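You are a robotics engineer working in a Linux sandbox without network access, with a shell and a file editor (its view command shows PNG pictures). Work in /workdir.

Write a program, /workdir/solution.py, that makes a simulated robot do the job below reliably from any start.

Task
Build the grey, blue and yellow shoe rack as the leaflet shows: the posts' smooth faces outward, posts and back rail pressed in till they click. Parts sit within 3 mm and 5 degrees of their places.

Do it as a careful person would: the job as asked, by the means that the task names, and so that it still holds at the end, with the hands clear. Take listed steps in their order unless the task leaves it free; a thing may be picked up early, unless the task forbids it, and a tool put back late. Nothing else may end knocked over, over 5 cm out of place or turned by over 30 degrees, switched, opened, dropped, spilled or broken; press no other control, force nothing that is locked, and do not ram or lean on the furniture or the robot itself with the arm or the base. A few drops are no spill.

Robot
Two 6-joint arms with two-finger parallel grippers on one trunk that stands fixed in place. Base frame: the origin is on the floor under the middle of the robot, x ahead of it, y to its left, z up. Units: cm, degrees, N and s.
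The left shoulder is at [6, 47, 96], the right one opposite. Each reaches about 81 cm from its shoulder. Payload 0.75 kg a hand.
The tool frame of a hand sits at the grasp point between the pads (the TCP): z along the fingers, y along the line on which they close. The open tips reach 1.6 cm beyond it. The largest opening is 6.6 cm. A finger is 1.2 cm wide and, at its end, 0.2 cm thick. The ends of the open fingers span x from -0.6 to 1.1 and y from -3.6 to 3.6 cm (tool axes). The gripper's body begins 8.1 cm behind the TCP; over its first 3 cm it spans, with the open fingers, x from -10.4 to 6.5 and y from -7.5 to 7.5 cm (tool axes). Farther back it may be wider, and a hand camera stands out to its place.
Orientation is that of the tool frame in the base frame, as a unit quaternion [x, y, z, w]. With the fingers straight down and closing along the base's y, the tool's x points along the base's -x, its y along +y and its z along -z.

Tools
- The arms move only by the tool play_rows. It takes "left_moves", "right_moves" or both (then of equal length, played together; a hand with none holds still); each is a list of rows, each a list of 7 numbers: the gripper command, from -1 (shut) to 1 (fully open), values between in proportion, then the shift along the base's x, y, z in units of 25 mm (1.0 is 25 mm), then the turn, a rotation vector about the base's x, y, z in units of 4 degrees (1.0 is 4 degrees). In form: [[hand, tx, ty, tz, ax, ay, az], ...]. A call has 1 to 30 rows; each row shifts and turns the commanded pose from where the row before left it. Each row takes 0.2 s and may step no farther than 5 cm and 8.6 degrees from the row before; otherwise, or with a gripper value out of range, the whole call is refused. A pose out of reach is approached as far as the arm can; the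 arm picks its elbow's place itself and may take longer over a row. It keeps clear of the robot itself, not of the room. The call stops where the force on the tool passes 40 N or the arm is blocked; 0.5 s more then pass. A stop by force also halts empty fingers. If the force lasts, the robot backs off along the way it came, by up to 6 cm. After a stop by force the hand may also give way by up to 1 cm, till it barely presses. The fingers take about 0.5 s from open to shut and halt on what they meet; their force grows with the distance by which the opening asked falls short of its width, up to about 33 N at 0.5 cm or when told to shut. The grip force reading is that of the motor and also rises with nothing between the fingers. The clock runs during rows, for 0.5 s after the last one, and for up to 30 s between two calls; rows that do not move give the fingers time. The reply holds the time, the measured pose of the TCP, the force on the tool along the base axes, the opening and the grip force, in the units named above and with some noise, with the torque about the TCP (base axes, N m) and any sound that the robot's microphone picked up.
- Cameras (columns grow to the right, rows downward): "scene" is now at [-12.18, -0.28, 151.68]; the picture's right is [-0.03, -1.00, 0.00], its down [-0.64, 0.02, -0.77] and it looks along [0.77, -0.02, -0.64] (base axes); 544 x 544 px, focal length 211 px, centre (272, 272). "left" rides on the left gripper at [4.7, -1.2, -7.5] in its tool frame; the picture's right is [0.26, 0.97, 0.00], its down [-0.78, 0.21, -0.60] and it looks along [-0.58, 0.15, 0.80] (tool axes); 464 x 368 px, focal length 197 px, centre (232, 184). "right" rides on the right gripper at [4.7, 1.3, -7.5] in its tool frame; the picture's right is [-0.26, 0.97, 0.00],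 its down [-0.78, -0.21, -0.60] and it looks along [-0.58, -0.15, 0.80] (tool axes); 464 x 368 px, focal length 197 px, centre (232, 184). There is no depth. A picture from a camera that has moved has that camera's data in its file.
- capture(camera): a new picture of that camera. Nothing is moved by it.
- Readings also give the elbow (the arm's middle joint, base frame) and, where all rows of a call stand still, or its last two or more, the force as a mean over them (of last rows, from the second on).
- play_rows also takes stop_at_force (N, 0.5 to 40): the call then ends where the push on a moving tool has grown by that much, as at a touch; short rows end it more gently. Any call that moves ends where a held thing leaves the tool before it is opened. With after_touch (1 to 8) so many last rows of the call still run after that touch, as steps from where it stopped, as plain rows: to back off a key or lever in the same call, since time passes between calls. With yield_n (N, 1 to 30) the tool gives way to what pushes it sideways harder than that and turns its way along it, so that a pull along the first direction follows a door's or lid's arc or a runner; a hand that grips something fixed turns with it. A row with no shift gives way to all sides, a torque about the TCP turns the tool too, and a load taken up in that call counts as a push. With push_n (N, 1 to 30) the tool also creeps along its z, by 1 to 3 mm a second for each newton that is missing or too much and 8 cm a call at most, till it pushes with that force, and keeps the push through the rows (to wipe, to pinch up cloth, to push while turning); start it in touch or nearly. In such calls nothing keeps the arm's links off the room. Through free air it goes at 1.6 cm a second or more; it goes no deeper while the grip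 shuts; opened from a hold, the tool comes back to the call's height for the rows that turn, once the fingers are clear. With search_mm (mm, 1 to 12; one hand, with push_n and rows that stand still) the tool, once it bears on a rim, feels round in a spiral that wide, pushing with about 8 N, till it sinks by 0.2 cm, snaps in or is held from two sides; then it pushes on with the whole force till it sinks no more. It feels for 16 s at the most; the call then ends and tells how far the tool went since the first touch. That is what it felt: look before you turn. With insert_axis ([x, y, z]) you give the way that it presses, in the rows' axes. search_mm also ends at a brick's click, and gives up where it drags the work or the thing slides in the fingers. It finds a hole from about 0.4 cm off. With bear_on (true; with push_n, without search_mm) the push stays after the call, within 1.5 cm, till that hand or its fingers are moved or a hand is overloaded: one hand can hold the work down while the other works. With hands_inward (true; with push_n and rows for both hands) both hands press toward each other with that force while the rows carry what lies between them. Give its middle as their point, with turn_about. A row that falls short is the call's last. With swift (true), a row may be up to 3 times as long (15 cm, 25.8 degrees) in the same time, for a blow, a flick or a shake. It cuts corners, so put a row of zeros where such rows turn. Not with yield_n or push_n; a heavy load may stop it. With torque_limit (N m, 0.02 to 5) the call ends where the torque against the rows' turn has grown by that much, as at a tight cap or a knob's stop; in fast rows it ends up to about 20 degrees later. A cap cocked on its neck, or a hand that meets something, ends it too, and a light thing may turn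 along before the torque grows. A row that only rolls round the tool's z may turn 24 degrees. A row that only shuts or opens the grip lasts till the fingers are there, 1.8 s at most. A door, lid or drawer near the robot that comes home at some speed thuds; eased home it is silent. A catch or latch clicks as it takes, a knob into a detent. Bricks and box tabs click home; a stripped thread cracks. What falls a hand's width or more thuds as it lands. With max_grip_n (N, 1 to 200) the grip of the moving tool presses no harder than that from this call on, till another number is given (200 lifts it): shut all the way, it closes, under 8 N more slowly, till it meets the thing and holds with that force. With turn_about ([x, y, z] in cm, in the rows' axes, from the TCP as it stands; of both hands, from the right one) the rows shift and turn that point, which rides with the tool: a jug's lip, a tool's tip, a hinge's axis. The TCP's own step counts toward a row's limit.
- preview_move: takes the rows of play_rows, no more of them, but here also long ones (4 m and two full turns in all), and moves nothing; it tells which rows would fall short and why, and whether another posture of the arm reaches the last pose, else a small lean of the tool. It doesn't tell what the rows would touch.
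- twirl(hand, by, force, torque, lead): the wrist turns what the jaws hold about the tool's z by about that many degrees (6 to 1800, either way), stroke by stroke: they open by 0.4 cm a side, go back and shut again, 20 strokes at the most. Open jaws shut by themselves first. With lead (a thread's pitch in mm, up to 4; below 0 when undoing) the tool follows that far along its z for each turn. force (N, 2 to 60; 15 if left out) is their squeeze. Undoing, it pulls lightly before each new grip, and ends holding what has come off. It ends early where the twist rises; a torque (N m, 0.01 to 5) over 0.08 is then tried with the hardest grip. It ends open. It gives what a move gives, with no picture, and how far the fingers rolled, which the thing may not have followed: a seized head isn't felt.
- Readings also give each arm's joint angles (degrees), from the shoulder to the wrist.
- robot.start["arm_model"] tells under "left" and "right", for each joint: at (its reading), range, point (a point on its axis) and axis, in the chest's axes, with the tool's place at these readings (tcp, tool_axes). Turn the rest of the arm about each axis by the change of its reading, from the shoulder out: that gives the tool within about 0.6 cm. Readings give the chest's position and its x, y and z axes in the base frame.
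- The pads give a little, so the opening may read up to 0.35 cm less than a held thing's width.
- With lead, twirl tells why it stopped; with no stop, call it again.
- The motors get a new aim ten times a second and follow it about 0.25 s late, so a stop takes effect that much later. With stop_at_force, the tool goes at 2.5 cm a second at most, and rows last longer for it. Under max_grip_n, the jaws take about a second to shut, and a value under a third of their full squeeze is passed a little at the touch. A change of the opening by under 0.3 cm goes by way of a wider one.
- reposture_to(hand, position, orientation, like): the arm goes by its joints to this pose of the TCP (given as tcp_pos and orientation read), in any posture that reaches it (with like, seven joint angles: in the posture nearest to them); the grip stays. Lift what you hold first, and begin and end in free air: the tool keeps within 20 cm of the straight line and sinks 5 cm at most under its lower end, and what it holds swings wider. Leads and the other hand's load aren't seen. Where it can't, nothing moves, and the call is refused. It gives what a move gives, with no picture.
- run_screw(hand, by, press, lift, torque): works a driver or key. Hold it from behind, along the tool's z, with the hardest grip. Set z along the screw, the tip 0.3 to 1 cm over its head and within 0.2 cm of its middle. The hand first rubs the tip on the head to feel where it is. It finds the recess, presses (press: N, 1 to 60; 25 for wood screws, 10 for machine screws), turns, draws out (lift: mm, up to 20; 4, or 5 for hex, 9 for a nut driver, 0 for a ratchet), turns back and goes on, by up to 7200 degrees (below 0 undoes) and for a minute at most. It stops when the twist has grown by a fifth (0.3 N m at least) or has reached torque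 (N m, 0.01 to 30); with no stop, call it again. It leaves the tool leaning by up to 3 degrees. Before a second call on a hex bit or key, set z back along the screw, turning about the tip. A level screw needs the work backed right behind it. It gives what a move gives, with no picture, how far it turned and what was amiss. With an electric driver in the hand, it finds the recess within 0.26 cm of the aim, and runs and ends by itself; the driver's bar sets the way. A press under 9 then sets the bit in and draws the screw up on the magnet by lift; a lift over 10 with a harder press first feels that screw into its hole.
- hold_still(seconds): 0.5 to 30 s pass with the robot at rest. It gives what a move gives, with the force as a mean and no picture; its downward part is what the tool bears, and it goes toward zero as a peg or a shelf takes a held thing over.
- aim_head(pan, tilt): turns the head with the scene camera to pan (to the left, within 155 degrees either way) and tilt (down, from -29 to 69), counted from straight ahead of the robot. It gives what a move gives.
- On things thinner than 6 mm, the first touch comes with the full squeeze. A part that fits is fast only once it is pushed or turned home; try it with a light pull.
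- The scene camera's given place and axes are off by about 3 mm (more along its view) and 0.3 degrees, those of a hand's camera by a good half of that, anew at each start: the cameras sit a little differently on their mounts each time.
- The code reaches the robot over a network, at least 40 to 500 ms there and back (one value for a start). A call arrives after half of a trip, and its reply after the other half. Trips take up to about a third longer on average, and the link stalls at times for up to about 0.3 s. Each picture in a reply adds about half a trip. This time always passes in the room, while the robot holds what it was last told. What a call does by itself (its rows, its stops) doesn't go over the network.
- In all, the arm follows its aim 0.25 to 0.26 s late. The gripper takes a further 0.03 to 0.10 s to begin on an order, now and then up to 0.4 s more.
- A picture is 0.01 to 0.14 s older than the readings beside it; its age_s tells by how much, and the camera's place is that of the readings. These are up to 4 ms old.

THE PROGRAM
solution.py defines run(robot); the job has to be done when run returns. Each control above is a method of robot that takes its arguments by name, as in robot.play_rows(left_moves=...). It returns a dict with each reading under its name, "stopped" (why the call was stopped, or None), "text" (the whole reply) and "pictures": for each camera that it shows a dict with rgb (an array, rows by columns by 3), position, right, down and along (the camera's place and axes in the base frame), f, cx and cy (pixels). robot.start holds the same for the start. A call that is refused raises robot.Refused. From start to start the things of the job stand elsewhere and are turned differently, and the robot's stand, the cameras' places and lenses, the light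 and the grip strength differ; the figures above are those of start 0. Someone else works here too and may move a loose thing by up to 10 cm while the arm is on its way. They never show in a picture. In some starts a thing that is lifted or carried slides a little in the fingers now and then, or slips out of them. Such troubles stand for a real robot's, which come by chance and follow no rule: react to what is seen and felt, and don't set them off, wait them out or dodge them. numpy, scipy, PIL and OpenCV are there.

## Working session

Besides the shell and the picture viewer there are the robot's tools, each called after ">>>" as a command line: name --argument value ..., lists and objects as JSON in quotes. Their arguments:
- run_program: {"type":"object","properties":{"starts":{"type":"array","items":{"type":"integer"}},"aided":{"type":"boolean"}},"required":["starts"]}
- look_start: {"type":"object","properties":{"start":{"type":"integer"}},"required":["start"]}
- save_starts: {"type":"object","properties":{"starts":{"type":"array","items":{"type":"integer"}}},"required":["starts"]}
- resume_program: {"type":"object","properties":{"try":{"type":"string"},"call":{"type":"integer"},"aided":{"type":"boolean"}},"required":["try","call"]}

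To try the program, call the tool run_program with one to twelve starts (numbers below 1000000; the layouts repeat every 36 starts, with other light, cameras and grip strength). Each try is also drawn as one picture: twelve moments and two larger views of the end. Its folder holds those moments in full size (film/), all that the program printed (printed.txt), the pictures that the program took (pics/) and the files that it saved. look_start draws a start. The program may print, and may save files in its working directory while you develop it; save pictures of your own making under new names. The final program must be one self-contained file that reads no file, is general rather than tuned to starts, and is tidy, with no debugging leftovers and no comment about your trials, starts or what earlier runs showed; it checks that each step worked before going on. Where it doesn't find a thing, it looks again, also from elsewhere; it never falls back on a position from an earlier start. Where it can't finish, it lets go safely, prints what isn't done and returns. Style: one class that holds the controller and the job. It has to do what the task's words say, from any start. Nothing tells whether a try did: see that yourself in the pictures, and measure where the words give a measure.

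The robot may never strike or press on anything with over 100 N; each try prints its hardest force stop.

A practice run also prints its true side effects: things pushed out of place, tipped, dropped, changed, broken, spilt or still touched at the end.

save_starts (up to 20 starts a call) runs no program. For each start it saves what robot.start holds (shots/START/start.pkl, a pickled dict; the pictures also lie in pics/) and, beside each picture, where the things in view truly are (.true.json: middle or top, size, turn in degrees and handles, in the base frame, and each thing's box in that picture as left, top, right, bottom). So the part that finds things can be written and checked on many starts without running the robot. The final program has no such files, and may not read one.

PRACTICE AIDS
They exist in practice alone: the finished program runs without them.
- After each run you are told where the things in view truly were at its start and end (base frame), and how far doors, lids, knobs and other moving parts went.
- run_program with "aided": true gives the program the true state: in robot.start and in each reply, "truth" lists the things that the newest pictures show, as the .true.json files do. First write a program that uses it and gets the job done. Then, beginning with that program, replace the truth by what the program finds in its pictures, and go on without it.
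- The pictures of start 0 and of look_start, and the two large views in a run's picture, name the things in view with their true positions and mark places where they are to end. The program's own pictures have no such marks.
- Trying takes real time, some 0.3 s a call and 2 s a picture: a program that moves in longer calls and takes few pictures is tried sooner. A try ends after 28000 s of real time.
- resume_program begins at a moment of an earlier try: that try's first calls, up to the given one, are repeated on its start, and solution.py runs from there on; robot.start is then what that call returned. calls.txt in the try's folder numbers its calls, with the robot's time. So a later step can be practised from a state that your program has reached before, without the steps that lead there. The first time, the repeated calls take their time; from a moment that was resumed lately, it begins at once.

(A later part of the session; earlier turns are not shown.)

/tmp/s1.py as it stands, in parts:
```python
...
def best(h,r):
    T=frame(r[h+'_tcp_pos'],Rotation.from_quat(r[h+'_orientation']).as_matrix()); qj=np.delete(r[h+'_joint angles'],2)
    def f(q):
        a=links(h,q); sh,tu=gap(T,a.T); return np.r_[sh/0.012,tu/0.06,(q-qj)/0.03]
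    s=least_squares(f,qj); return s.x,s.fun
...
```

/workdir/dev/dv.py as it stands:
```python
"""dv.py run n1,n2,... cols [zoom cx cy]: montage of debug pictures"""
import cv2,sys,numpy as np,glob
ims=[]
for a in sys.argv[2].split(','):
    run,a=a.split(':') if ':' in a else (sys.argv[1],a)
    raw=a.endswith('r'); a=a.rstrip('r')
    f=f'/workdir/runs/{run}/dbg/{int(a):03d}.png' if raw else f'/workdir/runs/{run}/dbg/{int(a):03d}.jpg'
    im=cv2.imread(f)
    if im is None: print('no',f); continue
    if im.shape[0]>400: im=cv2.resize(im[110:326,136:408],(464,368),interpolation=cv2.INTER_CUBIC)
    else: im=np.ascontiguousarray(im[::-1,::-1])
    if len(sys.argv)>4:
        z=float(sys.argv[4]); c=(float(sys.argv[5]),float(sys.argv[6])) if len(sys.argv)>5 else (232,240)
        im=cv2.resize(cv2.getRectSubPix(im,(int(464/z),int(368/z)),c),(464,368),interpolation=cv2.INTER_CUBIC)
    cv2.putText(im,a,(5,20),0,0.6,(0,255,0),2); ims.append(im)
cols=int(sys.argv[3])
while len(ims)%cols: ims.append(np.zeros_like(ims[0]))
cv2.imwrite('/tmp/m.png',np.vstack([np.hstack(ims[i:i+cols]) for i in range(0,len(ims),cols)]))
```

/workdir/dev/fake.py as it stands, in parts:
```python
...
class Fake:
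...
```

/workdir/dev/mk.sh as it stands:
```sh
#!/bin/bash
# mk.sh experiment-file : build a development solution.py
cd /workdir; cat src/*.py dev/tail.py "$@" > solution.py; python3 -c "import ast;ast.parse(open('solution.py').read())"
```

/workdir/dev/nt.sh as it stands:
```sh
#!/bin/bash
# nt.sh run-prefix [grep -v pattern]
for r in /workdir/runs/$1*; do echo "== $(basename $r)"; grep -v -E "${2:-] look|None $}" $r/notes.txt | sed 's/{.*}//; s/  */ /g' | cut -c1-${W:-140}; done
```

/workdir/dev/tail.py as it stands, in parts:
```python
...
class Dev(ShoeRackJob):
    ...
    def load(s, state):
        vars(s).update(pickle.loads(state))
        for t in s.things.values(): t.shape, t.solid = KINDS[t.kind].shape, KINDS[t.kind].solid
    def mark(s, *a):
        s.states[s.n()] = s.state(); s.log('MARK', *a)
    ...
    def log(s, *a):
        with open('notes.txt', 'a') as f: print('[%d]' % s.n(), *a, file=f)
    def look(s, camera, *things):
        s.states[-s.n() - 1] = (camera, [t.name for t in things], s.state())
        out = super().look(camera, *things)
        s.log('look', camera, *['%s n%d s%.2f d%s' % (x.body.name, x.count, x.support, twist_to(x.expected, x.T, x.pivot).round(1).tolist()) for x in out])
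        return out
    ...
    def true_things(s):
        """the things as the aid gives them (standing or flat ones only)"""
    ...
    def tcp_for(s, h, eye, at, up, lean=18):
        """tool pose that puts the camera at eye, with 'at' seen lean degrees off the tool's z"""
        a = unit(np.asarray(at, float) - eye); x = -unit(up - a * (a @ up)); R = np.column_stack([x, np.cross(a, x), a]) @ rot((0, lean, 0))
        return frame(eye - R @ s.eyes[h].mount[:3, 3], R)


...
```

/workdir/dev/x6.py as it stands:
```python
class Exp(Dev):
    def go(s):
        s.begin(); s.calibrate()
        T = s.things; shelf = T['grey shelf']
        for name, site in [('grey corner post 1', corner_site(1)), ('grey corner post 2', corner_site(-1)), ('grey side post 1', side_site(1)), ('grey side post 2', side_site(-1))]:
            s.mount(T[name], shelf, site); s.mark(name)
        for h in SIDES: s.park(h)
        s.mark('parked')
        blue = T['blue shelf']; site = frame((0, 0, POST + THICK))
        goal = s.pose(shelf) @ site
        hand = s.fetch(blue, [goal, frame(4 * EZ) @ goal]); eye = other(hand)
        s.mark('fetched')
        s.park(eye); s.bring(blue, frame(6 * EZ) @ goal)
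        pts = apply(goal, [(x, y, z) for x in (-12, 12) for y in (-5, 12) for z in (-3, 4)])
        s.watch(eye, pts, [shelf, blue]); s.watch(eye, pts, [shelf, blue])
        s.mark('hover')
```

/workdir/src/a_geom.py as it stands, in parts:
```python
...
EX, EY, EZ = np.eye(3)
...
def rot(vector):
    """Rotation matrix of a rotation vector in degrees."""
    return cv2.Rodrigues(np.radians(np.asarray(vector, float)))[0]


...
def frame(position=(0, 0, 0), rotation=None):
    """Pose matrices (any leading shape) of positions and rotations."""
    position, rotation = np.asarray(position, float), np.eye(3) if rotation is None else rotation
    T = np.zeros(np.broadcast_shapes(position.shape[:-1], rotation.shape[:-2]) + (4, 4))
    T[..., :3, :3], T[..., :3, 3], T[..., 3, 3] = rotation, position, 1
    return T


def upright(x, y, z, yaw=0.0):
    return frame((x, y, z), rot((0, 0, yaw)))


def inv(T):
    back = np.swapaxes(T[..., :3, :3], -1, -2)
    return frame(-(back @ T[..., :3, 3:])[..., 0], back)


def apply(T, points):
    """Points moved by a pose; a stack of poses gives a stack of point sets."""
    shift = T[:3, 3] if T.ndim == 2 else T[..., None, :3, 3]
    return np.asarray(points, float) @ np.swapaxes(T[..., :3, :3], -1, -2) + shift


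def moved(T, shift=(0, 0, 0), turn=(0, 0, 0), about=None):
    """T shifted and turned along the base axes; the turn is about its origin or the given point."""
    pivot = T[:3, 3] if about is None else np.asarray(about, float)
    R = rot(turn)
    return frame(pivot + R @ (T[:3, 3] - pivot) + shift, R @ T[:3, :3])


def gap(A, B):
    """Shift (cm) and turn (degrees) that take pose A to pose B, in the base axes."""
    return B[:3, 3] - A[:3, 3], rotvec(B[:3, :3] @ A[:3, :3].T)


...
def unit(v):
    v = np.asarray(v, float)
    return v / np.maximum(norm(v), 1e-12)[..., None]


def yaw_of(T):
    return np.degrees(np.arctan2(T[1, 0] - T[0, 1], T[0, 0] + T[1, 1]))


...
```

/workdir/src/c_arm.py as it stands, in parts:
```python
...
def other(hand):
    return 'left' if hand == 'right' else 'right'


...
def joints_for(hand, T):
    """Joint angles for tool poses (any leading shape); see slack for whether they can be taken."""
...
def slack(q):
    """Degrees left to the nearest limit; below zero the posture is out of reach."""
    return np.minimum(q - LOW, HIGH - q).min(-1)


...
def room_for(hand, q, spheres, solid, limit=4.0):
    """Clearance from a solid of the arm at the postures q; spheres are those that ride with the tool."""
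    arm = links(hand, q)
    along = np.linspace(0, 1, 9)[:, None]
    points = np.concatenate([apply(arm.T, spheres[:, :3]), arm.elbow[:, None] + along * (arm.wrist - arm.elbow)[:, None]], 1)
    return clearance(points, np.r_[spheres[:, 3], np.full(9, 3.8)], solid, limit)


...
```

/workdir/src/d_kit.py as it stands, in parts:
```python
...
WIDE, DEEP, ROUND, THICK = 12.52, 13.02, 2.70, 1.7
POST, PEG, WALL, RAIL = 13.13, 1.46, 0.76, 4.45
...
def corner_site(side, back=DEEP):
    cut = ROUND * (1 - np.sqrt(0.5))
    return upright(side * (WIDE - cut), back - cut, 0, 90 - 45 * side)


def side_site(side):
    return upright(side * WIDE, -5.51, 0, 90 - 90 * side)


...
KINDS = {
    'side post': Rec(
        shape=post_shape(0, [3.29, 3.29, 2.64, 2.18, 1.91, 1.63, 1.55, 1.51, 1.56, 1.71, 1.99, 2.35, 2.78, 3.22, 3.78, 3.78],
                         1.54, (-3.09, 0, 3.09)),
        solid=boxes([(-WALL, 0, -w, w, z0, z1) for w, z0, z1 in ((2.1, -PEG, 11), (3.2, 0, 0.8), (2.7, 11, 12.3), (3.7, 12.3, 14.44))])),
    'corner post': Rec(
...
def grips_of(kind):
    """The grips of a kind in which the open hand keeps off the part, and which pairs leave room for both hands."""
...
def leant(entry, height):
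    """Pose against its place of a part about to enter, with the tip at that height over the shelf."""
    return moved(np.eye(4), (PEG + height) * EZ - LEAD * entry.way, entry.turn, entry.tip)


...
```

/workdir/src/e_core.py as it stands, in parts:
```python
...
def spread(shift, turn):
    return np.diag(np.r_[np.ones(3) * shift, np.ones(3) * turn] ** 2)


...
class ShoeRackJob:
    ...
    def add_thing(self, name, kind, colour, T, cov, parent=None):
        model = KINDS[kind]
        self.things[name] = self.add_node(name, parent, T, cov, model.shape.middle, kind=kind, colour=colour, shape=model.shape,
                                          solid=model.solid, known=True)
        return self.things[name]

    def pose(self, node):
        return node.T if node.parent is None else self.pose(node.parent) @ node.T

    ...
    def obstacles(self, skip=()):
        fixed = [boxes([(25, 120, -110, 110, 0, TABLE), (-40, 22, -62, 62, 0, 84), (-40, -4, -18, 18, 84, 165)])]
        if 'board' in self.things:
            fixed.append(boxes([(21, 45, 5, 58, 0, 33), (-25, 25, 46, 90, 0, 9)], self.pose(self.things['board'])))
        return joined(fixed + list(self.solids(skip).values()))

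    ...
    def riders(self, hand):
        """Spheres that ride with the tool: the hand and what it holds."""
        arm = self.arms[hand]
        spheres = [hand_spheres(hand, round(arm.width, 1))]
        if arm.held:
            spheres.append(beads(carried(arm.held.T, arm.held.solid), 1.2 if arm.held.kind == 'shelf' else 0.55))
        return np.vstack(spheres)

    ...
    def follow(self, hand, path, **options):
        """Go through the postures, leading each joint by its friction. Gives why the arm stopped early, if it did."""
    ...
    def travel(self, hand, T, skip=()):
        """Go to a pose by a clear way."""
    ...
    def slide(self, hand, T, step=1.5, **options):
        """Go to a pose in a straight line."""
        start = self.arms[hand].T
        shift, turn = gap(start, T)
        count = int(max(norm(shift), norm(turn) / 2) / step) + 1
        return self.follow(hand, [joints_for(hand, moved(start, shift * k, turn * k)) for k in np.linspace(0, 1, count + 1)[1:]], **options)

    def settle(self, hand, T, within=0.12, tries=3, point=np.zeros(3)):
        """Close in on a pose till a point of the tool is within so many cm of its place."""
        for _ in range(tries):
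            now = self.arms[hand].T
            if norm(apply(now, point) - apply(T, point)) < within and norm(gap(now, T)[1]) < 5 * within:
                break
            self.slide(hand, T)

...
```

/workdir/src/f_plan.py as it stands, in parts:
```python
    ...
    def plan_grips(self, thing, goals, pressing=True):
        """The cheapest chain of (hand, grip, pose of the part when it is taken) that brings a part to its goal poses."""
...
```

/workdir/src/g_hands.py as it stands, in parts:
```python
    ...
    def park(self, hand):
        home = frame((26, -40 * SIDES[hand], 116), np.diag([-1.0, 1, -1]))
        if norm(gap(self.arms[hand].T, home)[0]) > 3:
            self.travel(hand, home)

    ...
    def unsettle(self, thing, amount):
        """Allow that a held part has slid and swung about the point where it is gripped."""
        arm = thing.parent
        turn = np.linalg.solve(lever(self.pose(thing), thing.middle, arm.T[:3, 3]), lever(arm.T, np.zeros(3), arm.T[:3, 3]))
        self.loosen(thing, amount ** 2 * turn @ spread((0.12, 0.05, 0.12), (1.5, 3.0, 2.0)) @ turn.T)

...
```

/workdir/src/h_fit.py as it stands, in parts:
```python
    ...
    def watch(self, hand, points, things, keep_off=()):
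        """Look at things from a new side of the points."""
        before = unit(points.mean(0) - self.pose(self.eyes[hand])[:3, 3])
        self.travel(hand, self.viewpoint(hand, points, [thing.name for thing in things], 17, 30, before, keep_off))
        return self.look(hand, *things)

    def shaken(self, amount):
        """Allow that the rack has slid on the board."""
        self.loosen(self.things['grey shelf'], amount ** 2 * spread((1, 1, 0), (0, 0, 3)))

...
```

View /tmp/m.png

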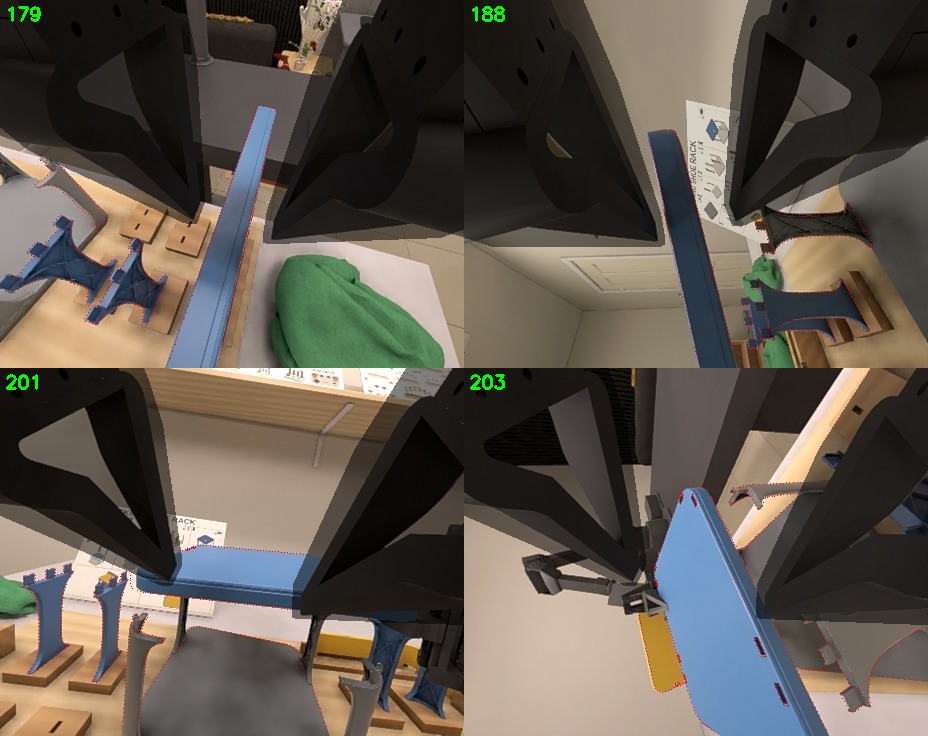

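```bash
cd /workdir; cat > dev/x7.py <<'E'
class Exp(Dev):
    resume = ('020_start39', 203)
    def go(s):
        T = s.things; shelf, blue = T['grey shelf'], T['blue shelf']; site = frame((0, 0, POST + THICK))
        hand = blue.parent.name; eye = other(hand); arm = s.arms[hand]
        goal = lambda z, x=0, y=0: s.pose(shelf) @ site @ frame((x, y, z))
        tabs = np.array([(11.4, 11.9, 0), (-11.4, 11.9, 0), (12.1, -5.5, 0), (-12.1, -5.5, 0)])
        def rel():
            d = inv(goal(0)) @ s.pose(blue); return d[:2, 3], 'yaw %.1f' % yaw_of(d), apply(d, tabs)[:, 2]
        def truth(): return [(t['centre'], t['yaw'], t['tilt']) for t in s.robot.truth if 'rack shelf' in t['name'] and 'yellow' not in t['name']]
        s.slide(hand, goal(9) @ inv(blue.T))
        for at, eyeat in (((10, 11, -1.7), (3, 20, -9)), ((12, -5.5, -1.7), (19, 3, -8))):
            P = apply(goal(9), [at]); best = None
            for roll in range(0, 360, 20):
                e = apply(goal(9), eyeat); a = unit(P[0] - e); Tt = s.tcp_for(eye, e, P[0], rot(a * roll) @ EZ, 20); q = joints_for(eye, Tt)
                m = min(slack(q), 10 * room_for(eye, q[None], s.riders(eye), s.obstacles([eye]))[0])
                if best is None or m > best[0]: best = m, Tt
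            s.log('under', best[0])
            if best[0] > 3:
                try: s.travel(eye, best[1]); s.look(eye, shelf, blue)
                except Trouble as e: s.log(e)
        pts = apply(goal(0), [(x, y, z) for x in (-12, 12) for y in (-5, 12) for z in (-4, -2, 0)])
        s.park(eye); s.slide(hand, goal(2.5) @ inv(blue.T))
        for k in range(2): s.watch(eye, pts, [shelf, blue]); s.log('rel', *rel())
        s.mark('ready')
        rng = np.random.default_rng(0)
        for k in range(8):
            off = rng.normal(size=2) * .25 * (k > 1)
            s.settle(hand, goal(1.8, *off) @ inv(blue.T), .1, 3, blue.T[:3, 3]); s.look(eye, shelf, blue)
            s.settle(hand, goal(1.7, *off) @ inv(blue.T), .1, 2, blue.T[:3, 3]); s.log('hover', *rel())
            s.slide(hand, goal(.5, *off) @ inv(blue.T), .2); s.log('  down', *rel())
            s.unsettle(blue, .6); s.shaken(.1); s.look(eye, shelf, blue); s.log('  seen', *rel(), truth())
            if s.reply.get('heard'): break
            s.slide(hand, moved(arm.T, 2 * EZ), .5); s.unsettle(blue, .6); s.shaken(.1); s.look(eye, shelf, blue)
E
dev/mk.sh dev/x7.py
```

```text
(no output)
```

>>> resume_program --try "020_start39" --call 203 --aided true

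```text
start 39: the program ran to its end; ended at 644 s after 87 calls; force stops 0; side effects: gr shelf1 is still touched; picture: runs/021_start39/film.png
truly, at the start (base frame, cm): grey rack shelf middle [45.0, -10.0, 75.7], turned 84.0 degrees; grey corner post middle [34.0, -32.2, 83.1], turned -89.0 degrees; grey corner post middle [34.3, -41.2, 83.1], turned -89.0 degrees; grey side post middle [34.1, 9.6, 83.1], turned -89.0 degrees; grey side post middle [33.9, 18.6, 83.1], turned -89.0 degrees; blue rack shelf middle [40.2, 28.9, 88.0], turned 1.0 degrees; blue corner post middle [45.0, -32.0, 83.1], turned -89.0 degrees; blue corner post middle [45.3, -41.0, 83.1], turned -89.0 degrees; blue side post middle [45.1, 9.8, 83.1], turned -89.0 degrees; blue side post middle [44.9, 18.8, 83.1], turned -89.0 degrees; yellow rack shelf middle [42.1, -52.1, 88.0], turned 1.0 degrees; yellow back rail middle [55.9, -37.8, 77.9], turned -89.0 degrees; rack parts board middle [45.1, -11.5, 76.9], turned -89.0 degrees; green football shirt middle [39.6, 44.7, 77.0], its own corners (two of the hem, then the upper outer ends) [[36.1, 45.8, 74.1], [37.1, 51.6, 74.2], [35.2, 47.9, 76.3], [43.1, 44.7, 74.1]], the middle of its top edge [43.0, 51.0, 74.2], 21% lying open
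truly, at the end (base frame, cm): grey rack shelf middle [46.2, -10.1, 75.7], turned 84.0 degrees; grey corner post middle [36.6, 1.2, 83.1], turned 86.0 degrees; grey corner post middle [34.5, -19.3, 83.1], turned 174.0 degrees; grey side post middle [52.8, 1.4, 83.1], turned 84.0 degrees; blue rack shelf middle [46.1, -10.3, 92.6], turned 85.0 degrees; blue corner post middle [45.1, -32.0, 83.1], turned -89.0 degrees; blue corner post middle [45.3, -41.0, 83.1], turned -89.0 degrees; blue side post middle [45.2, 9.9, 83.1], turned -89.0 degrees; blue side post middle [44.9, 18.9, 83.1], turned -89.0 degrees; yellow rack shelf middle [42.1, -52.1, 88.0], turned 1.0 degrees; yellow back rail middle [55.9, -37.8, 77.9], turned -89.0 degrees; rack parts board middle [45.1, -11.5, 76.9], turned -89.0 degrees; green football shirt middle [39.6, 44.7, 77.0], its own corners (two of the hem, then the upper outer ends) [[36.1, 45.8, 74.1], [37.1, 51.6, 74.2], [35.2, 47.9, 76.3], [43.1, 44.7, 74.1]], the middle of its top edge [43.0, 51.0, 74.2], 21% lying open; shoe rack leaflet middle [77.9, 17.0, 87.3], turned -89.0 degrees
cpu 9 s, 290 calls, time 643
```

```bash
cd /workdir; W=200 dev/nt.sh 021; ls runs/021*/dbg | grep jpg | head -8 | tr '\n' ' '
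```

```text
== 021_start39
[204] under 6.233412
[207] under -5.3686714
[211] rel [-0.16 0.15] yaw 0.3 [2.26 2.37 2.12 2.23]
[213] rel [-0.18 0.09] yaw 0.5 [2.31 2.39 2.19 2.27]
[213] MARK ready
[219] hover [-0.06 -0.25] yaw -0.3 [2.66 2.28 2.89 2.49]
[220] down [0.41 0.21] yaw 0.7 [-0.32 -0.01 -0.17 0.15]
[221] seen [0.05 0.04] yaw -0.7 [ 0. 0.05 -0.03 0.02] [([46.2, -10.5, 75.7], 83.0, 0), ([46.2, -10.5, 90.5], 83.0, 0)]
[229] hover [0. 0.09] yaw 0.1 [1.56 1.56 1.48 1.47]
[230] down [-0.03 -0.18] yaw -0.1 [0.97 0.82 1.13 0.97]
[231] seen [ 0.16 -0.19] yaw 0.2 [0.11 0.93 0.02 0.88] [([46.3, -10.7, 75.7], 84.0, 0), ([46.4, -10.7, 91.0], 84.0, 2)]
[239] hover [-0.14 0.28] yaw 0.3 [1.19 1.49 1.17 1.48]
[240] down [-0.03 0.08] yaw 0.2 [1.79 1.2 2.22 1.59]
[241] seen [-0.18 0.09] yaw -0.3 [1.42 1.39 1.46 1.43] [([46.5, -10.6, 75.7], 84.0, 0), ([46.3, -10.8, 91.9], 84.0, 0)]
[249] hover [0.42 0.39] yaw 0.3 [1.83 1.74 1.89 1.79]
[250] down [0.46 0.34] yaw 0.4 [0.3 0.36 0.25 0.32]
[251] seen [0.23 0.12] yaw -0.2 [0.23 0.38 0.19 0.35] [([46.2, -10.2, 75.7], 84.0, 0), ([46.2, -10.1, 90.7], 84.0, 0)]
[259] hover [-0.25 -0.63] yaw -0.5 [1.58 1.65 1.52 1.59]
[260] down [-0.14 -0.44] yaw 0.2 [1.71 1.24 2.01 1.51]
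[261] seen [-0.14 -0.47] yaw 0.1 [1.46 1.39 1.49 1.42] [([46.2, -10.2, 75.7], 84.0, 0), ([46.7, -10.4, 91.9], 84.0, 0)]
[268] hover [-0.18 -0.02] yaw -0.0 [1.63 1.72 1.6 1.69]
[269] down [-0.1 -0.27] yaw -0.3 [1.94 1.3 2.18 1.5 ]
[270] seen [-0.07 -0.26] yaw -0.1 [1.68 1.41 1.72 1.44] [([46.2, -10.2, 75.7], 84.0, 0), ([46.5, -10.3, 92.0], 84.0, 1)]
[276] hover [-0.54 -0. ] yaw -0.0 [1.63 1.73 1.56 1.67]
[277] down [-0.48 -0.31] yaw -0.1 [1.85 1.36 2.06 1.55]
[278] seen [-0.47 -0.31] yaw -0.1 [1.76 1.43 1.79 1.45] [([46.2, -10.2, 75.7], 84.0, 0), ([46.5, -10.7, 92.1], 84.0, 1)]
[286] hover [-0.14 0.03] yaw 0.6 [1.81 1.9 1.91 1.99]
[287] down [-0.13 -0.25] yaw 0.2 [1.88 1.26 2.22 1.56]
[288] seen [-0.09 -0.23] yaw 0.3 [1.54 1.4 1.57 1.43] [([46.2, -10.1, 75.7], 84.0, 0), ([46.5, -10.3, 92.0], 85.0, 0)]
207.jpg 211.jpg 213.jpg 217.jpg 221.jpg 223.jpg 227.jpg 231.jpg 
```

```bash
cd /workdir; python3 dev/dv.py 021_start39 207r,221r,231r,241r 2
```

```text
(no output)
```

View /tmp/m.png

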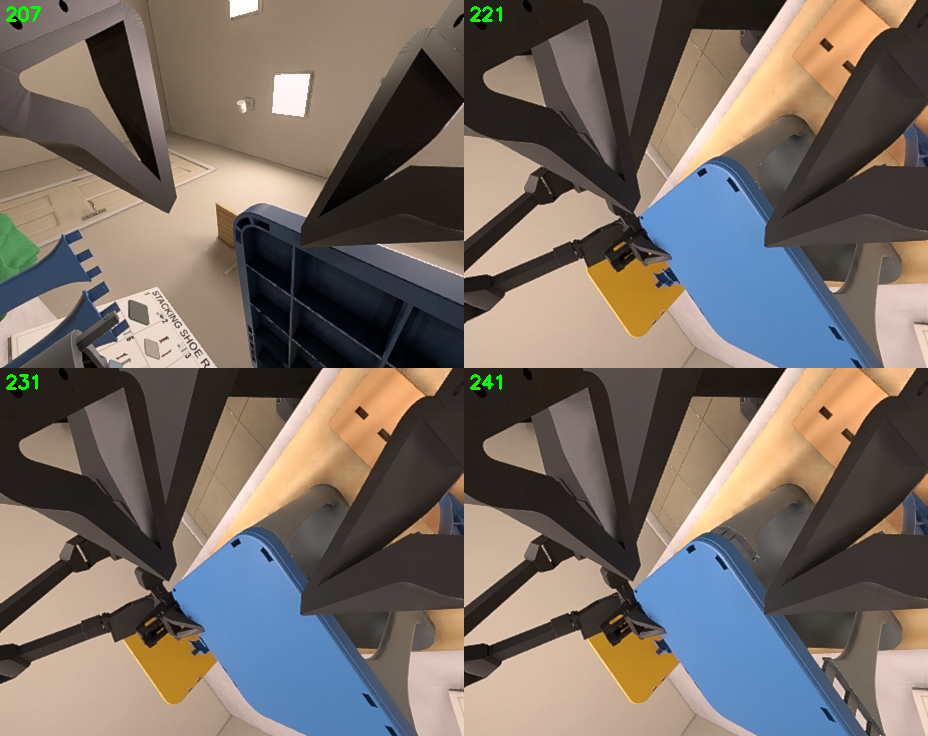

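```bash
cd /workdir; cat > dev/x7.py <<'E'
class Exp(Dev):
    resume = ('021_start39', 213)
    def go(s):
        T = s.things; shelf, blue = T['grey shelf'], T['blue shelf']; site = frame((0, 0, POST + THICK))
        hand = blue.parent.name; eye = other(hand); arm = s.arms[hand]
        goal = lambda z, x=0, y=0, yaw=0: s.pose(shelf) @ site @ upright(x, y, z, yaw)
        tabs = np.array([(11.4, 11.9, 0), (-11.4, 11.9, 0), (12.1, -5.5, 0), (-12.1, -5.5, 0)])
        def rel():
            d = inv(goal(0)) @ s.pose(blue); return '%s %.1f %s' % (d[:2, 3].round(1), yaw_of(d), apply(d, tabs)[:, 2].round(1))
        def see(k=.6, d=.15): s.unsettle(blue, k); s.shaken(d); s.look(eye, shelf, blue)
        rng = np.random.default_rng(0)
        for k in range(21):
            off = rng.normal(size=3) * (.15, .15, .4); mode = k % 3
            s.settle(hand, goal(2, *off) @ inv(blue.T), .15, 2, blue.T[:3, 3]); see(.3, 0)
            s.slide(hand, goal(1.8, *off) @ inv(blue.T)); s.slide(hand, goal(1.2, *off) @ inv(blue.T), .2); a = rel(); p0 = s.pose(shelf)
            t = np.linspace(0, 1, 28)[1:]; r = .55 * np.sin(np.pi * t) ** .5
            if mode == 0: z = 1.2 - 1.3 * t; opt = {}
            elif mode == 1: z = 1.2 + 0 * t; opt = dict(push_n=2, insert_axis=[0, 0, -1])
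            else: z = np.maximum(1.2 - 3 * t, .6); opt = {}
            path = [goal(z[i], off[0] + r[i] * np.cos(t[i] * 6 * np.pi), off[1] + r[i] * np.sin(t[i] * 6 * np.pi), off[2]) @ inv(blue.T) for i in range(len(t))]
            s.follow(hand, joints_for(hand, np.array(path)), **opt); see()
            s.log('m%d' % mode, a, '->', rel(), 'rack', gap(p0, s.pose(shelf))[0].round(1)[:2], s.reply.get('heard') or '')
            s.slide(hand, moved(arm.T, (2.2 - (inv(goal(0)) @ s.pose(blue))[2, 3]) * EZ), .5); see()
E
dev/mk.sh dev/x7.py
```

```text
(no output)
```

>>> resume_program --try "021_start39" --call 213 --aided true

```text
start 39: the program ran to its end; ended at 882 s after 182 calls; force stops 0; side effects: gr shelf1 is still touched; gr post0 back left is still touched; picture: runs/022_start39/film.png
truly, at the start (base frame, cm): grey rack shelf middle [45.0, -10.0, 75.7], turned 84.0 degrees; grey corner post middle [34.0, -32.2, 83.1], turned -89.0 degrees; grey corner post middle [34.3, -41.2, 83.1], turned -89.0 degrees; grey side post middle [34.1, 9.6, 83.1], turned -89.0 degrees; grey side post middle [33.9, 18.6, 83.1], turned -89.0 degrees; blue rack shelf middle [40.2, 28.9, 88.0], turned 1.0 degrees; blue corner post middle [45.0, -32.0, 83.1], turned -89.0 degrees; blue corner post middle [45.3, -41.0, 83.1], turned -89.0 degrees; blue side post middle [45.1, 9.8, 83.1], turned -89.0 degrees; blue side post middle [44.9, 18.8, 83.1], turned -89.0 degrees; yellow rack shelf middle [42.1, -52.1, 88.0], turned 1.0 degrees; yellow back rail middle [55.9, -37.8, 77.9], turned -89.0 degrees; rack parts board middle [45.1, -11.5, 76.9], turned -89.0 degrees; green football shirt middle [39.6, 44.7, 77.0], its own corners (two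 of the hem, then the upper outer ends) [[36.1, 45.8, 74.1], [37.1, 51.6, 74.2], [35.2, 47.9, 76.3], [43.1, 44.7, 74.1]], the middle of its top edge [43.0, 51.0, 74.2], 21% lying open
truly, at the end (base frame, cm): grey rack shelf middle [42.3, -11.7, 76.4], turned 91.0 degrees; grey corner post middle [31.5, -1.2, 83.6], turned 93.0 degrees; grey corner post middle [31.8, -21.8, 84.4], turned -180.0 degrees; grey side post middle [47.6, 0.8, 83.2], turned 91.0 degrees; blue rack shelf middle [42.6, -11.2, 92.3], turned 91.0 degrees; blue corner post middle [45.0, -32.0, 83.1], turned -89.0 degrees; blue corner post middle [45.3, -41.0, 83.1], turned -89.0 degrees; blue side post middle [45.1, 9.9, 83.1], turned -89.0 degrees; blue side post middle [44.9, 18.8, 83.1], turned -89.0 degrees; yellow rack shelf middle [42.1, -52.1, 88.0], turned 1.0 degrees; yellow back rail middle [55.9, -37.8, 77.9], turned -89.0 degrees; rack parts board middle [45.1, -11.5, 76.9], turned -89.0 degrees; green football shirt middle [39.6, 44.7, 77.0], its own corners (two of the hem, then the upper outer ends) [[36.1, 45.8, 74.1], [37.1, 51.6, 74.2], [35.2, 47.9, 76.3], [43.1, 44.7, 74.1]], the middle of its top edge [43.0, 51.0, 74.2], 21% lying open; shoe rack leaflet middle [77.9, 17.0, 87.3], turned -89.0 degrees
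cpu 17 s, 395 calls, time 882
```

```bash
cd /workdir; W=200 dev/nt.sh 022
```

```text
== 022_start39
[220] m0 [-0.1 -0.2] -0.1 [1.5 1.3 1.7 1.5] -> [0.1 0. ] -0.4 [-0. 0. -0. -0.] rack [-0.1 0.3] 
[229] m1 [ 0. -0.] 0.2 [1.4 1.4 1.5 1.5] -> [-0.1 -0. ] 0.4 [ 0. 0.1 -0. 0. ] rack [0.1 0.3] 
[237] m2 [0.4 0.1] 0.0 [1.6 1.4 1.6 1.5] -> [0. 0.1] -0.3 [0.3 0.6 0.3 0.6] rack [-0.3 0.2] 
[246] m0 [-0.3 -0.3] -0.3 [1.6 1.5 1.6 1.5] -> [ 0. -0.1] 0.3 [0. 0.1 0.1 0.1] rack [ 0. -0.] 
[254] m1 [-0.2 -0.2] -0.5 [1.7 1.5 1.7 1.5] -> [-0. 0.1] -0.1 [0.1 0.1 0. 0.1] rack [-0.2 -0.1] 
[263] m2 [-0. -0.1] -0.2 [1.4 1.4 1.5 1.5] -> [0. 0.1] -0.1 [0.6 0.5 0.6 0.6] rack [-0.1 -0.2] 
[271] m0 [ 0. -0.] -0.1 [1.7 1.5 1.7 1.5] -> [ 0. -0.] -0.1 [0.1 0.1 0.1 0.1] rack [-0.1 0.1] 
[279] m1 [ 0.2 -0.3] -0.2 [1.7 1.5 1.7 1.6] -> [-0. 0.1] 0.2 [0.1 0.1 0.1 0.1] rack [-0.1 0.4] 
[287] m2 [ 0.1 -0.1] -0.3 [1.5 1.5 1.6 1.5] -> [-0. 0.1] -0.3 [0.2 0.5 0.1 0.4] rack [0.1 0. ] 
[296] m0 [-0. 0.] 0.4 [1.7 1.5 1.7 1.5] -> [-0.1 -0.1] -0.2 [0.2 0.1 0.2 0.1] rack [ 0.1 -0. ] 
[305] m1 [-0.2 -0.2] -0.2 [1.8 1.5 1.8 1.5] -> [-0.1 -0. ] 0.3 [0.1 0.1 0.1 0.1] rack [-0.1 0.1] 
[314] m2 [0.2 0.1] 0.5 [1.5 1.4 1.6 1.5] -> [0. 0.1] -0.0 [0.2 0.4 0.3 0.5] rack [0. 0.1] 
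[322] m0 [-0.2 -0. ] 0.6 [1.3 1.3 1.2 1.1] -> [0. 0.] -0.0 [0.3 0.1 0.4 0.3] rack [ 0.2 -0.1] 
[330] m1 [ 0.2 -0.2] 0.8 [1.3 1.2 1.2 1.2] -> [-0. 0.] 0.1 [0.1 0.1 0.1 0.1] rack [0.2 0.3] 
[339] m2 [0.4 0.3] 0.4 [1.5 1.5 1.5 1.5] -> [-0. 0.1] -0.2 [0.7 0.5 1. 0.8] rack [0.2 0.1] 
[348] m0 [-0. 0.2] 0.8 [1.4 1.4 1.5 1.4] -> [ 0. -0.] 0.0 [0.3 0.1 0.3 0.1] rack [-0.2 -0.1] 
[357] m1 [0.3 0.1] 0.2 [1.6 1.5 1.7 1.6] -> [-0. 0.1] -0.0 [0.1 0.1 0.1 0.1] rack [-0.1 0.3] 
[366] m2 [-0.3 -0.1] 0.0 [1.5 1.4 1.5 1.5] -> [0. 0.] 0.1 [0.5 0.5 0.6 0.6] rack [ 0.1 -0.1] 
[375] m0 [-0.2 0.1] 0.4 [1.8 1.5 1.9 1.6] -> [-0.2 -0.2] 0.3 [0.2 0.2 1.9 2. ] rack [0. 0.] 
[384] m1 [ 0.2 -0.3] -0.2 [1.5 1.3 1.7 1.6] -> [ 0.1 -0.2] -0.5 [1.2 1.3 1.5 1.6] rack [ 0. -0.] 
[393] m2 [-0.1 -0.2] 0.8 [1.5 1.5 1.6 1.5] -> [-0. 0.] 0.3 [0.4 0.4 0.1 0.2] rack [ 0.1 -0. ] 
```

```bash
cd /workdir; ls runs/020_start3; for r in 017_start3 018_start3 018_start13 019_start3 019_start30 020_start3 020_start39 021_start39 022_start39; do echo $r $(stat -c '%w' runs/$r | cut -c12-19) $(ls -tr --time-style=full-iso -l runs/$r/dbg | sed -n '2p;$p' | awk '{print substr($7,1,8)}') $(stat -c '%y' runs/$r/film.png | cut -c12-19) $(ls runs/$r/dbg | grep -c png) $(tail -1 runs/$r/printed.txt); done; df -h /workdir | tail -1; du -sh runs
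```

```text
calls.txt
dbg
film
film.png
log.pkl
notes.txt
pics
printed.txt
solution.py
017_start3 20:03:22 20:03:32 20:16:12 00:00:00 115 cpu 28 s, 339 calls, time 459
018_start3 21:48:08 21:48:15 21:49:54 00:00:00 24 cpu 7 s, 67 calls, time 124
018_start13 21:47:52 21:48:00 21:50:16 00:00:00 34 cpu 10 s, 93 calls, time 163
019_start3 21:56:14 21:56:22 22:08:02 00:00:00 59 cpu 20 s, 278 calls, time 586
019_start30 21:56:15 21:56:24 22:10:46 00:00:00 67 cpu 24 s, 309 calls, time 708
020_start3 22:17:12 22:17:24 22:26:38 00:00:00 33 cpu 24 s, 222 calls, time 490
020_start39 22:17:13 22:17:26 22:26:32 00:00:00 32 cpu 16 s, 203 calls, time 501
021_start39 22:29:08 22:39:10 22:43:28 00:00:00 27 cpu 9 s, 290 calls, time 643
022_start39 22:47:56 22:48:53 23:01:31 00:00:00 63 cpu 17 s, 395 calls, time 882
/dev/vda        252G  2.5G   79G   4% /
844M	runs
```

```bash
cd /workdir; cat /tmp/p1.py | head -50; python3 - <<'E'
import json,os,numpy as np
out=[]
for n in range(36):
    p=f'shots/{n}/pics/000_scene.true.json'
    if not os.path.exists(p): continue
    t=json.load(open(p))['things']
    b=[x for x in t if x['name']=='rack parts board']
    out.append('%d:(%.0f,%.0f)'%(n,*b[0]['centre'][:2]) if b else '%d:?'%n)
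print(' '.join(out))
E
```

```text
import sys; sys.argv=['x']; exec(open('/workdir/dev/fake.py').read().split("if __name__")[0]); globals().update(G)
import time
for k in ('side post','corner post','shelf','rail'):
    t=time.time(); g=grips_of(k); print(k,len(KINDS[k].grips.width),len(g.width),(g.apart>0.6).mean(),time.time()-t)
def show(j,th,plan):
    g=grips_of(th.kind); return '%.1f '%plan.cost+' > '.join('%s(%.1f,%.1f,%.1f|%s w%.1f)'%(h[0],*g.T[i][:3,3],np.round(g.T[i][:3,2],1),g.width[i]) for h,i,T in plan.steps)
def sim(n,yaw,off=(-6,0),verbose=True):
    j=Dev(Fake(n)); j.true_things(); W=j.pose(j.things['board']); base=j.things['grey shelf']
    base.T=W@upright(*off,1.7,yaw); base.T[0,3]=max(base.T[0,3],40)
    for c,x in (('grey',-10.46),('blue',.54)):
        for k,ys,yaw_,z in (('corner post',(-20.9,-29.9),-45,1.7),('side post',(21.45,30.45),-90,1.7)):
            for i,y in enumerate(ys):
                nm=f'{c} {k} {i+1}'; T=W@upright(x,y,z,yaw_)@frame((1.0 if k[0]=='c' else .38,0,0))
                if nm in j.things: j.things[nm].T=T
                else: j.add_thing(nm,k,c,T,spread(.1,1))
    T=W@upright(10.8,-26.3,3,-90)@frame((0,1.85,-1.53))
    if 'rail' in j.things: j.things['rail'].T=T
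    else: j.add_thing('rail','rail','yellow',T,spread(.1,1))
    S=base.T; seq=[]; sg=1 if yaw<0 else -1
    for c,nx in (('grey','blue'),('blue','yellow')):
        seq+=[(f'{c} corner post 1',S@corner_site(-sg)),(f'{c} corner post 2',S@corner_site(sg)),(f'{c} side post 1',S@side_site(sg)),(f'{c} side post 2',S@side_site(-sg))]
        S=S@frame((0,0,14.83)); seq.append((nx+' shelf',S))
    seq.append(('rail',S@frame((0,DEEP,0)))); out=[]
    for nm,T in seq:
        th=j.things[nm]
        try: p=j.plan_grips(th,T); out.append('%4.1f'%p.cost); verbose and print(' ',nm,show(j,th,p))
        except Trouble: out.append('  --'); verbose and print(' ',nm,'none')
        th.T=T
    print(n,W[:2,3].round(0),yaw,' '.join(out))
if __name__!='lib':
    t=time.time(); sim(0,-90); sim(0,90); print(time.time()-t)
0:(53,-2) 1:(50,3) 2:(50,-4) 3:(45,-12) 4:(51,4) 5:(46,3) 7:(46,-7) 8:(46,-1) 9:(48,-6) 10:(50,-7) 11:(51,10) 12:(47,-0) 13:(45,-9) 14:(48,0) 15:(50,-6) 16:(52,-1) 17:(44,9) 19:(50,-7) 20:(47,-9) 21:(46,-2) 22:(48,-12) 23:(46,-12) 24:(46,-6) 25:(53,-6) 26:(52,-6) 27:(47,-6) 28:(46,-7) 29:(48,-1) 30:(48,-10) 31:(45,-10) 32:(53,-4) 33:(48,9) 34:(44,5) 35:(56,-2)
```

```bash
cd /workdir; cat > dev/plan.py <<'E'
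import sys; exec(open('/workdir/dev/fake.py').read().split("if __name__")[0]); globals().update(G)
import time, itertools
Dev.resume=None; os.makedirs('/tmp/fake',exist_ok=True); os.chdir('/tmp/fake')
def show(j,th,plan):
    g=grips_of(th.kind); return '%.1f '%plan.cost+' > '.join('%s(%.0f,%.0f,%.0f|%s w%.0f)'%(h[0],*g.T[i][:3,3],' '.join('%.1f'%v for v in g.T[i][:3,2]),g.width[i]) for h,i,T in plan.steps)
def setup(n,dx=-4,dy=0,yaw=90):
    j=Dev(Fake(n)); j.true_things(); W=j.pose(j.things['board']); base=j.things['grey shelf']
    base.T=W@upright(dx,np.clip(-W[1,3],-dy,dy),1.7,yaw)
    for c,x in (('grey',-10.46),('blue',.54)):
        for k,ys,yaw_,z in (('corner post',(-20.9,-29.9),-45,1.7),('side post',(21.45,30.45),-90,1.7)):
            for i,y in enumerate(ys):
                nm=f'{c} {k} {i+1}'; T=W@upright(x,y,z,yaw_)@frame((1.0 if k[0]=='c' else .38,0,0))
                if nm in j.things: j.things[nm].T=T
                else: j.add_thing(nm,k,c,T,spread(.1,1))
    T=W@upright(10.8,-26.3,3,-90)@frame((0,1.85,-1.53))
    if 'rail' in j.things: j.things['rail'].T=T
    else: j.add_thing('rail','rail','yellow',T,spread(.1,1))
    return j
def goals_for(th,T): return [T,T@leant(KINDS[th.kind].entries[0],.5)] if th.kind!='shelf' else [T,frame(3*EZ)@T]
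def sim(n,verbose=False,**k):
    j=setup(n,**k); S=j.things['grey shelf'].T; out=[]; W=j.pose(j.things['board'])
    def do(names,sites):
        names=list(names); sites=list(sites)
        while names:
            best=None
            for nm in names:
                for i,T in enumerate(sites):
                    try: p=j.plan_grips(j.things[nm],goals_for(j.things[nm],T))
                    except Trouble: continue
                    if best is None or p.cost<best[0].cost: best=p,nm,i
            if best is None: out.append('  --'); nm,i=names[0],0; verbose and print(' ',nm,'none')
            else: p,nm,i=best; out.append('%4.1f'%p.cost); verbose and print(' ',nm,(inv(W)@sites[i])[:2,3].round(),show(j,j.things[nm],p))
            j.things[nm].T=sites.pop(i); names.remove(nm)
    for c,nx in (('grey','blue'),('blue','yellow')):
        do([f'{c} corner post {i}' for i in (1,2)],[S@corner_site(s) for s in (1,-1)])
        do([f'{c} side post {i}' for i in (1,2)],[S@side_site(s) for s in (1,-1)])
        S=S@frame((0,0,14.83)); do([nx+' shelf'],[S])
    do(['rail'],[S@frame((0,DEEP,0))])
    print(n,W[:2,3].round(0),k,' '.join(out),flush=True)
if __name__=='__main__':
    t=time.time(); exec(sys.argv[1]); print(time.time()-t)
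E
cat >> dev/tail.py <<'E'
E
dev/mk.sh dev/x6.py; OMP_NUM_THREADS=1 python3 dev/plan.py "sim(14,True,dy=3); sim(35,True,dy=3)"
```

```text
  grey corner post 1 [-16. -12.] 2.0 r(-0,0,12|0.0 0.0 -1.0 w1)
  grey corner post 2 [-16.  12.] 12.3 r(-0,0,12|0.0 0.0 -1.0 w1) > l(-1,-0,3|0.0 -0.8 0.6 w1) > r(-1,0,7|1.0 0.0 -0.3 w4) > l(-0,0,12|0.0 0.0 -1.0 w1)
  grey side post 1 [ 2. 12.] 2.6 l(-0,0,12|-0.0 -0.3 -1.0 w1)
  grey side post 2 [  2. -13.] 13.8 l(-0,0,12|0.0 0.0 -1.0 w1) > r(-0,0,7|-1.0 -0.0 -0.0 w4) > l(-0,0,3|0.0 -0.8 0.6 w1) > r(-0,0,8|0.0 0.6 -0.8 w1)
  blue shelf [-4. -0.] 7.1 l(1,-11,-1|0.0 1.0 0.0 w2) > r(-11,5,-1|0.9 -0.4 0.0 w2)
  blue corner post 2 [-16. -12.] 3.4 r(-0,0,12|-0.0 -0.2 -1.0 w1)
  blue corner post 1 [-16.  12.] 6.8 r(-0,0,12|0.0 0.0 -1.0 w1) > l(-1,0,5|0.0 1.0 -0.0 w1)
  blue side post 2 [ 2. 12.] 4.0 l(-0,0,12|-0.0 -0.5 -0.9 w1)
  blue side post 1 [  2. -13.] 8.0 l(-0,0,12|0.0 0.0 -1.0 w1) > r(-0,0,4|-1.0 -0.0 -0.3 w4)
  yellow shelf [-4. -0.] 5.4 r(1,-11,-1|0.0 1.0 0.0 w2) > l(-1,11,-1|-0.0 -1.0 0.0 w2)
  rail [-17.  -0.] 11.9 r(0,-0,3|-0.5 -0.0 -0.9 w1) > l(8,-0,2|0.0 0.0 1.0 w1) > r(0,-0,3|0.5 0.0 -0.9 w1)
14 [47.  0.] {'dy': 3}  2.0 12.3  2.6 13.8  7.1  3.4  6.8  4.0  8.0  5.4 11.9
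  grey corner post 1 [-16. -10.] 2.8 r(-0,0,12|0.0 0.0 -1.0 w1)
  grey corner post 2 [-16.  14.] 7.1 r(-2,0,7|0.9 0.0 -0.3 w4) > l(-0,0,12|0.0 0.0 -1.0 w1)
  grey side post 1 [ 2. 14.] 9.4 l(-0,0,12|0.0 0.0 -1.0 w1) > r(-0,0,5|0.0 -0.8 0.6 w1) > l(-0,0,12|-0.0 -0.5 -0.9 w1)
  grey side post 2 [  2. -11.] 15.5 l(-0,0,8|0.0 0.9 -0.3 w1) > r(-0,0,3|0.0 -0.8 0.6 w1) > l(-0,0,7|-1.0 -0.0 -0.3 w4) > r(-0,0,12|0.0 0.7 -0.7 w1)
  blue shelf [-4.  2.] 5.4 l(1,-11,-1|0.0 1.0 0.0 w2) > r(-1,11,-1|-0.0 -1.0 0.0 w2)
  blue corner post 2 [-16. -10.] 6.8 r(-0,0,12|0.0 0.0 -1.0 w1) > l(-1,0,5|0.0 1.0 -0.0 w1)
  blue corner post 1 [-16.  14.] 7.2 r(-0,0,12|0.0 0.2 -1.0 w1) > l(-1,-0,5|-0.0 -1.0 -0.3 w1)
  blue side post 2 [  2. -11.] 7.1 l(-0,0,12|0.0 0.0 -1.0 w1) > r(-0,0,4|-1.0 -0.0 -0.3 w4)
  blue side post 1 [ 2. 14.] 9.7 l(-0,0,12|0.0 0.3 -1.0 w1) > r(-0,0,3|0.0 0.8 0.6 w1) > l(-0,0,8|-0.0 -0.6 -0.8 w1)
  yellow shelf [-4.  2.] 5.4 r(1,-11,-1|0.0 1.0 0.0 w2) > l(-1,11,-1|-0.0 -1.0 0.0 w2)
  rail none
35 [56. -2.] {'dy': 3}  2.8  7.1  9.4 15.5  5.4  6.8  7.2  7.1  9.7  5.4   --
3.474740982055664
```

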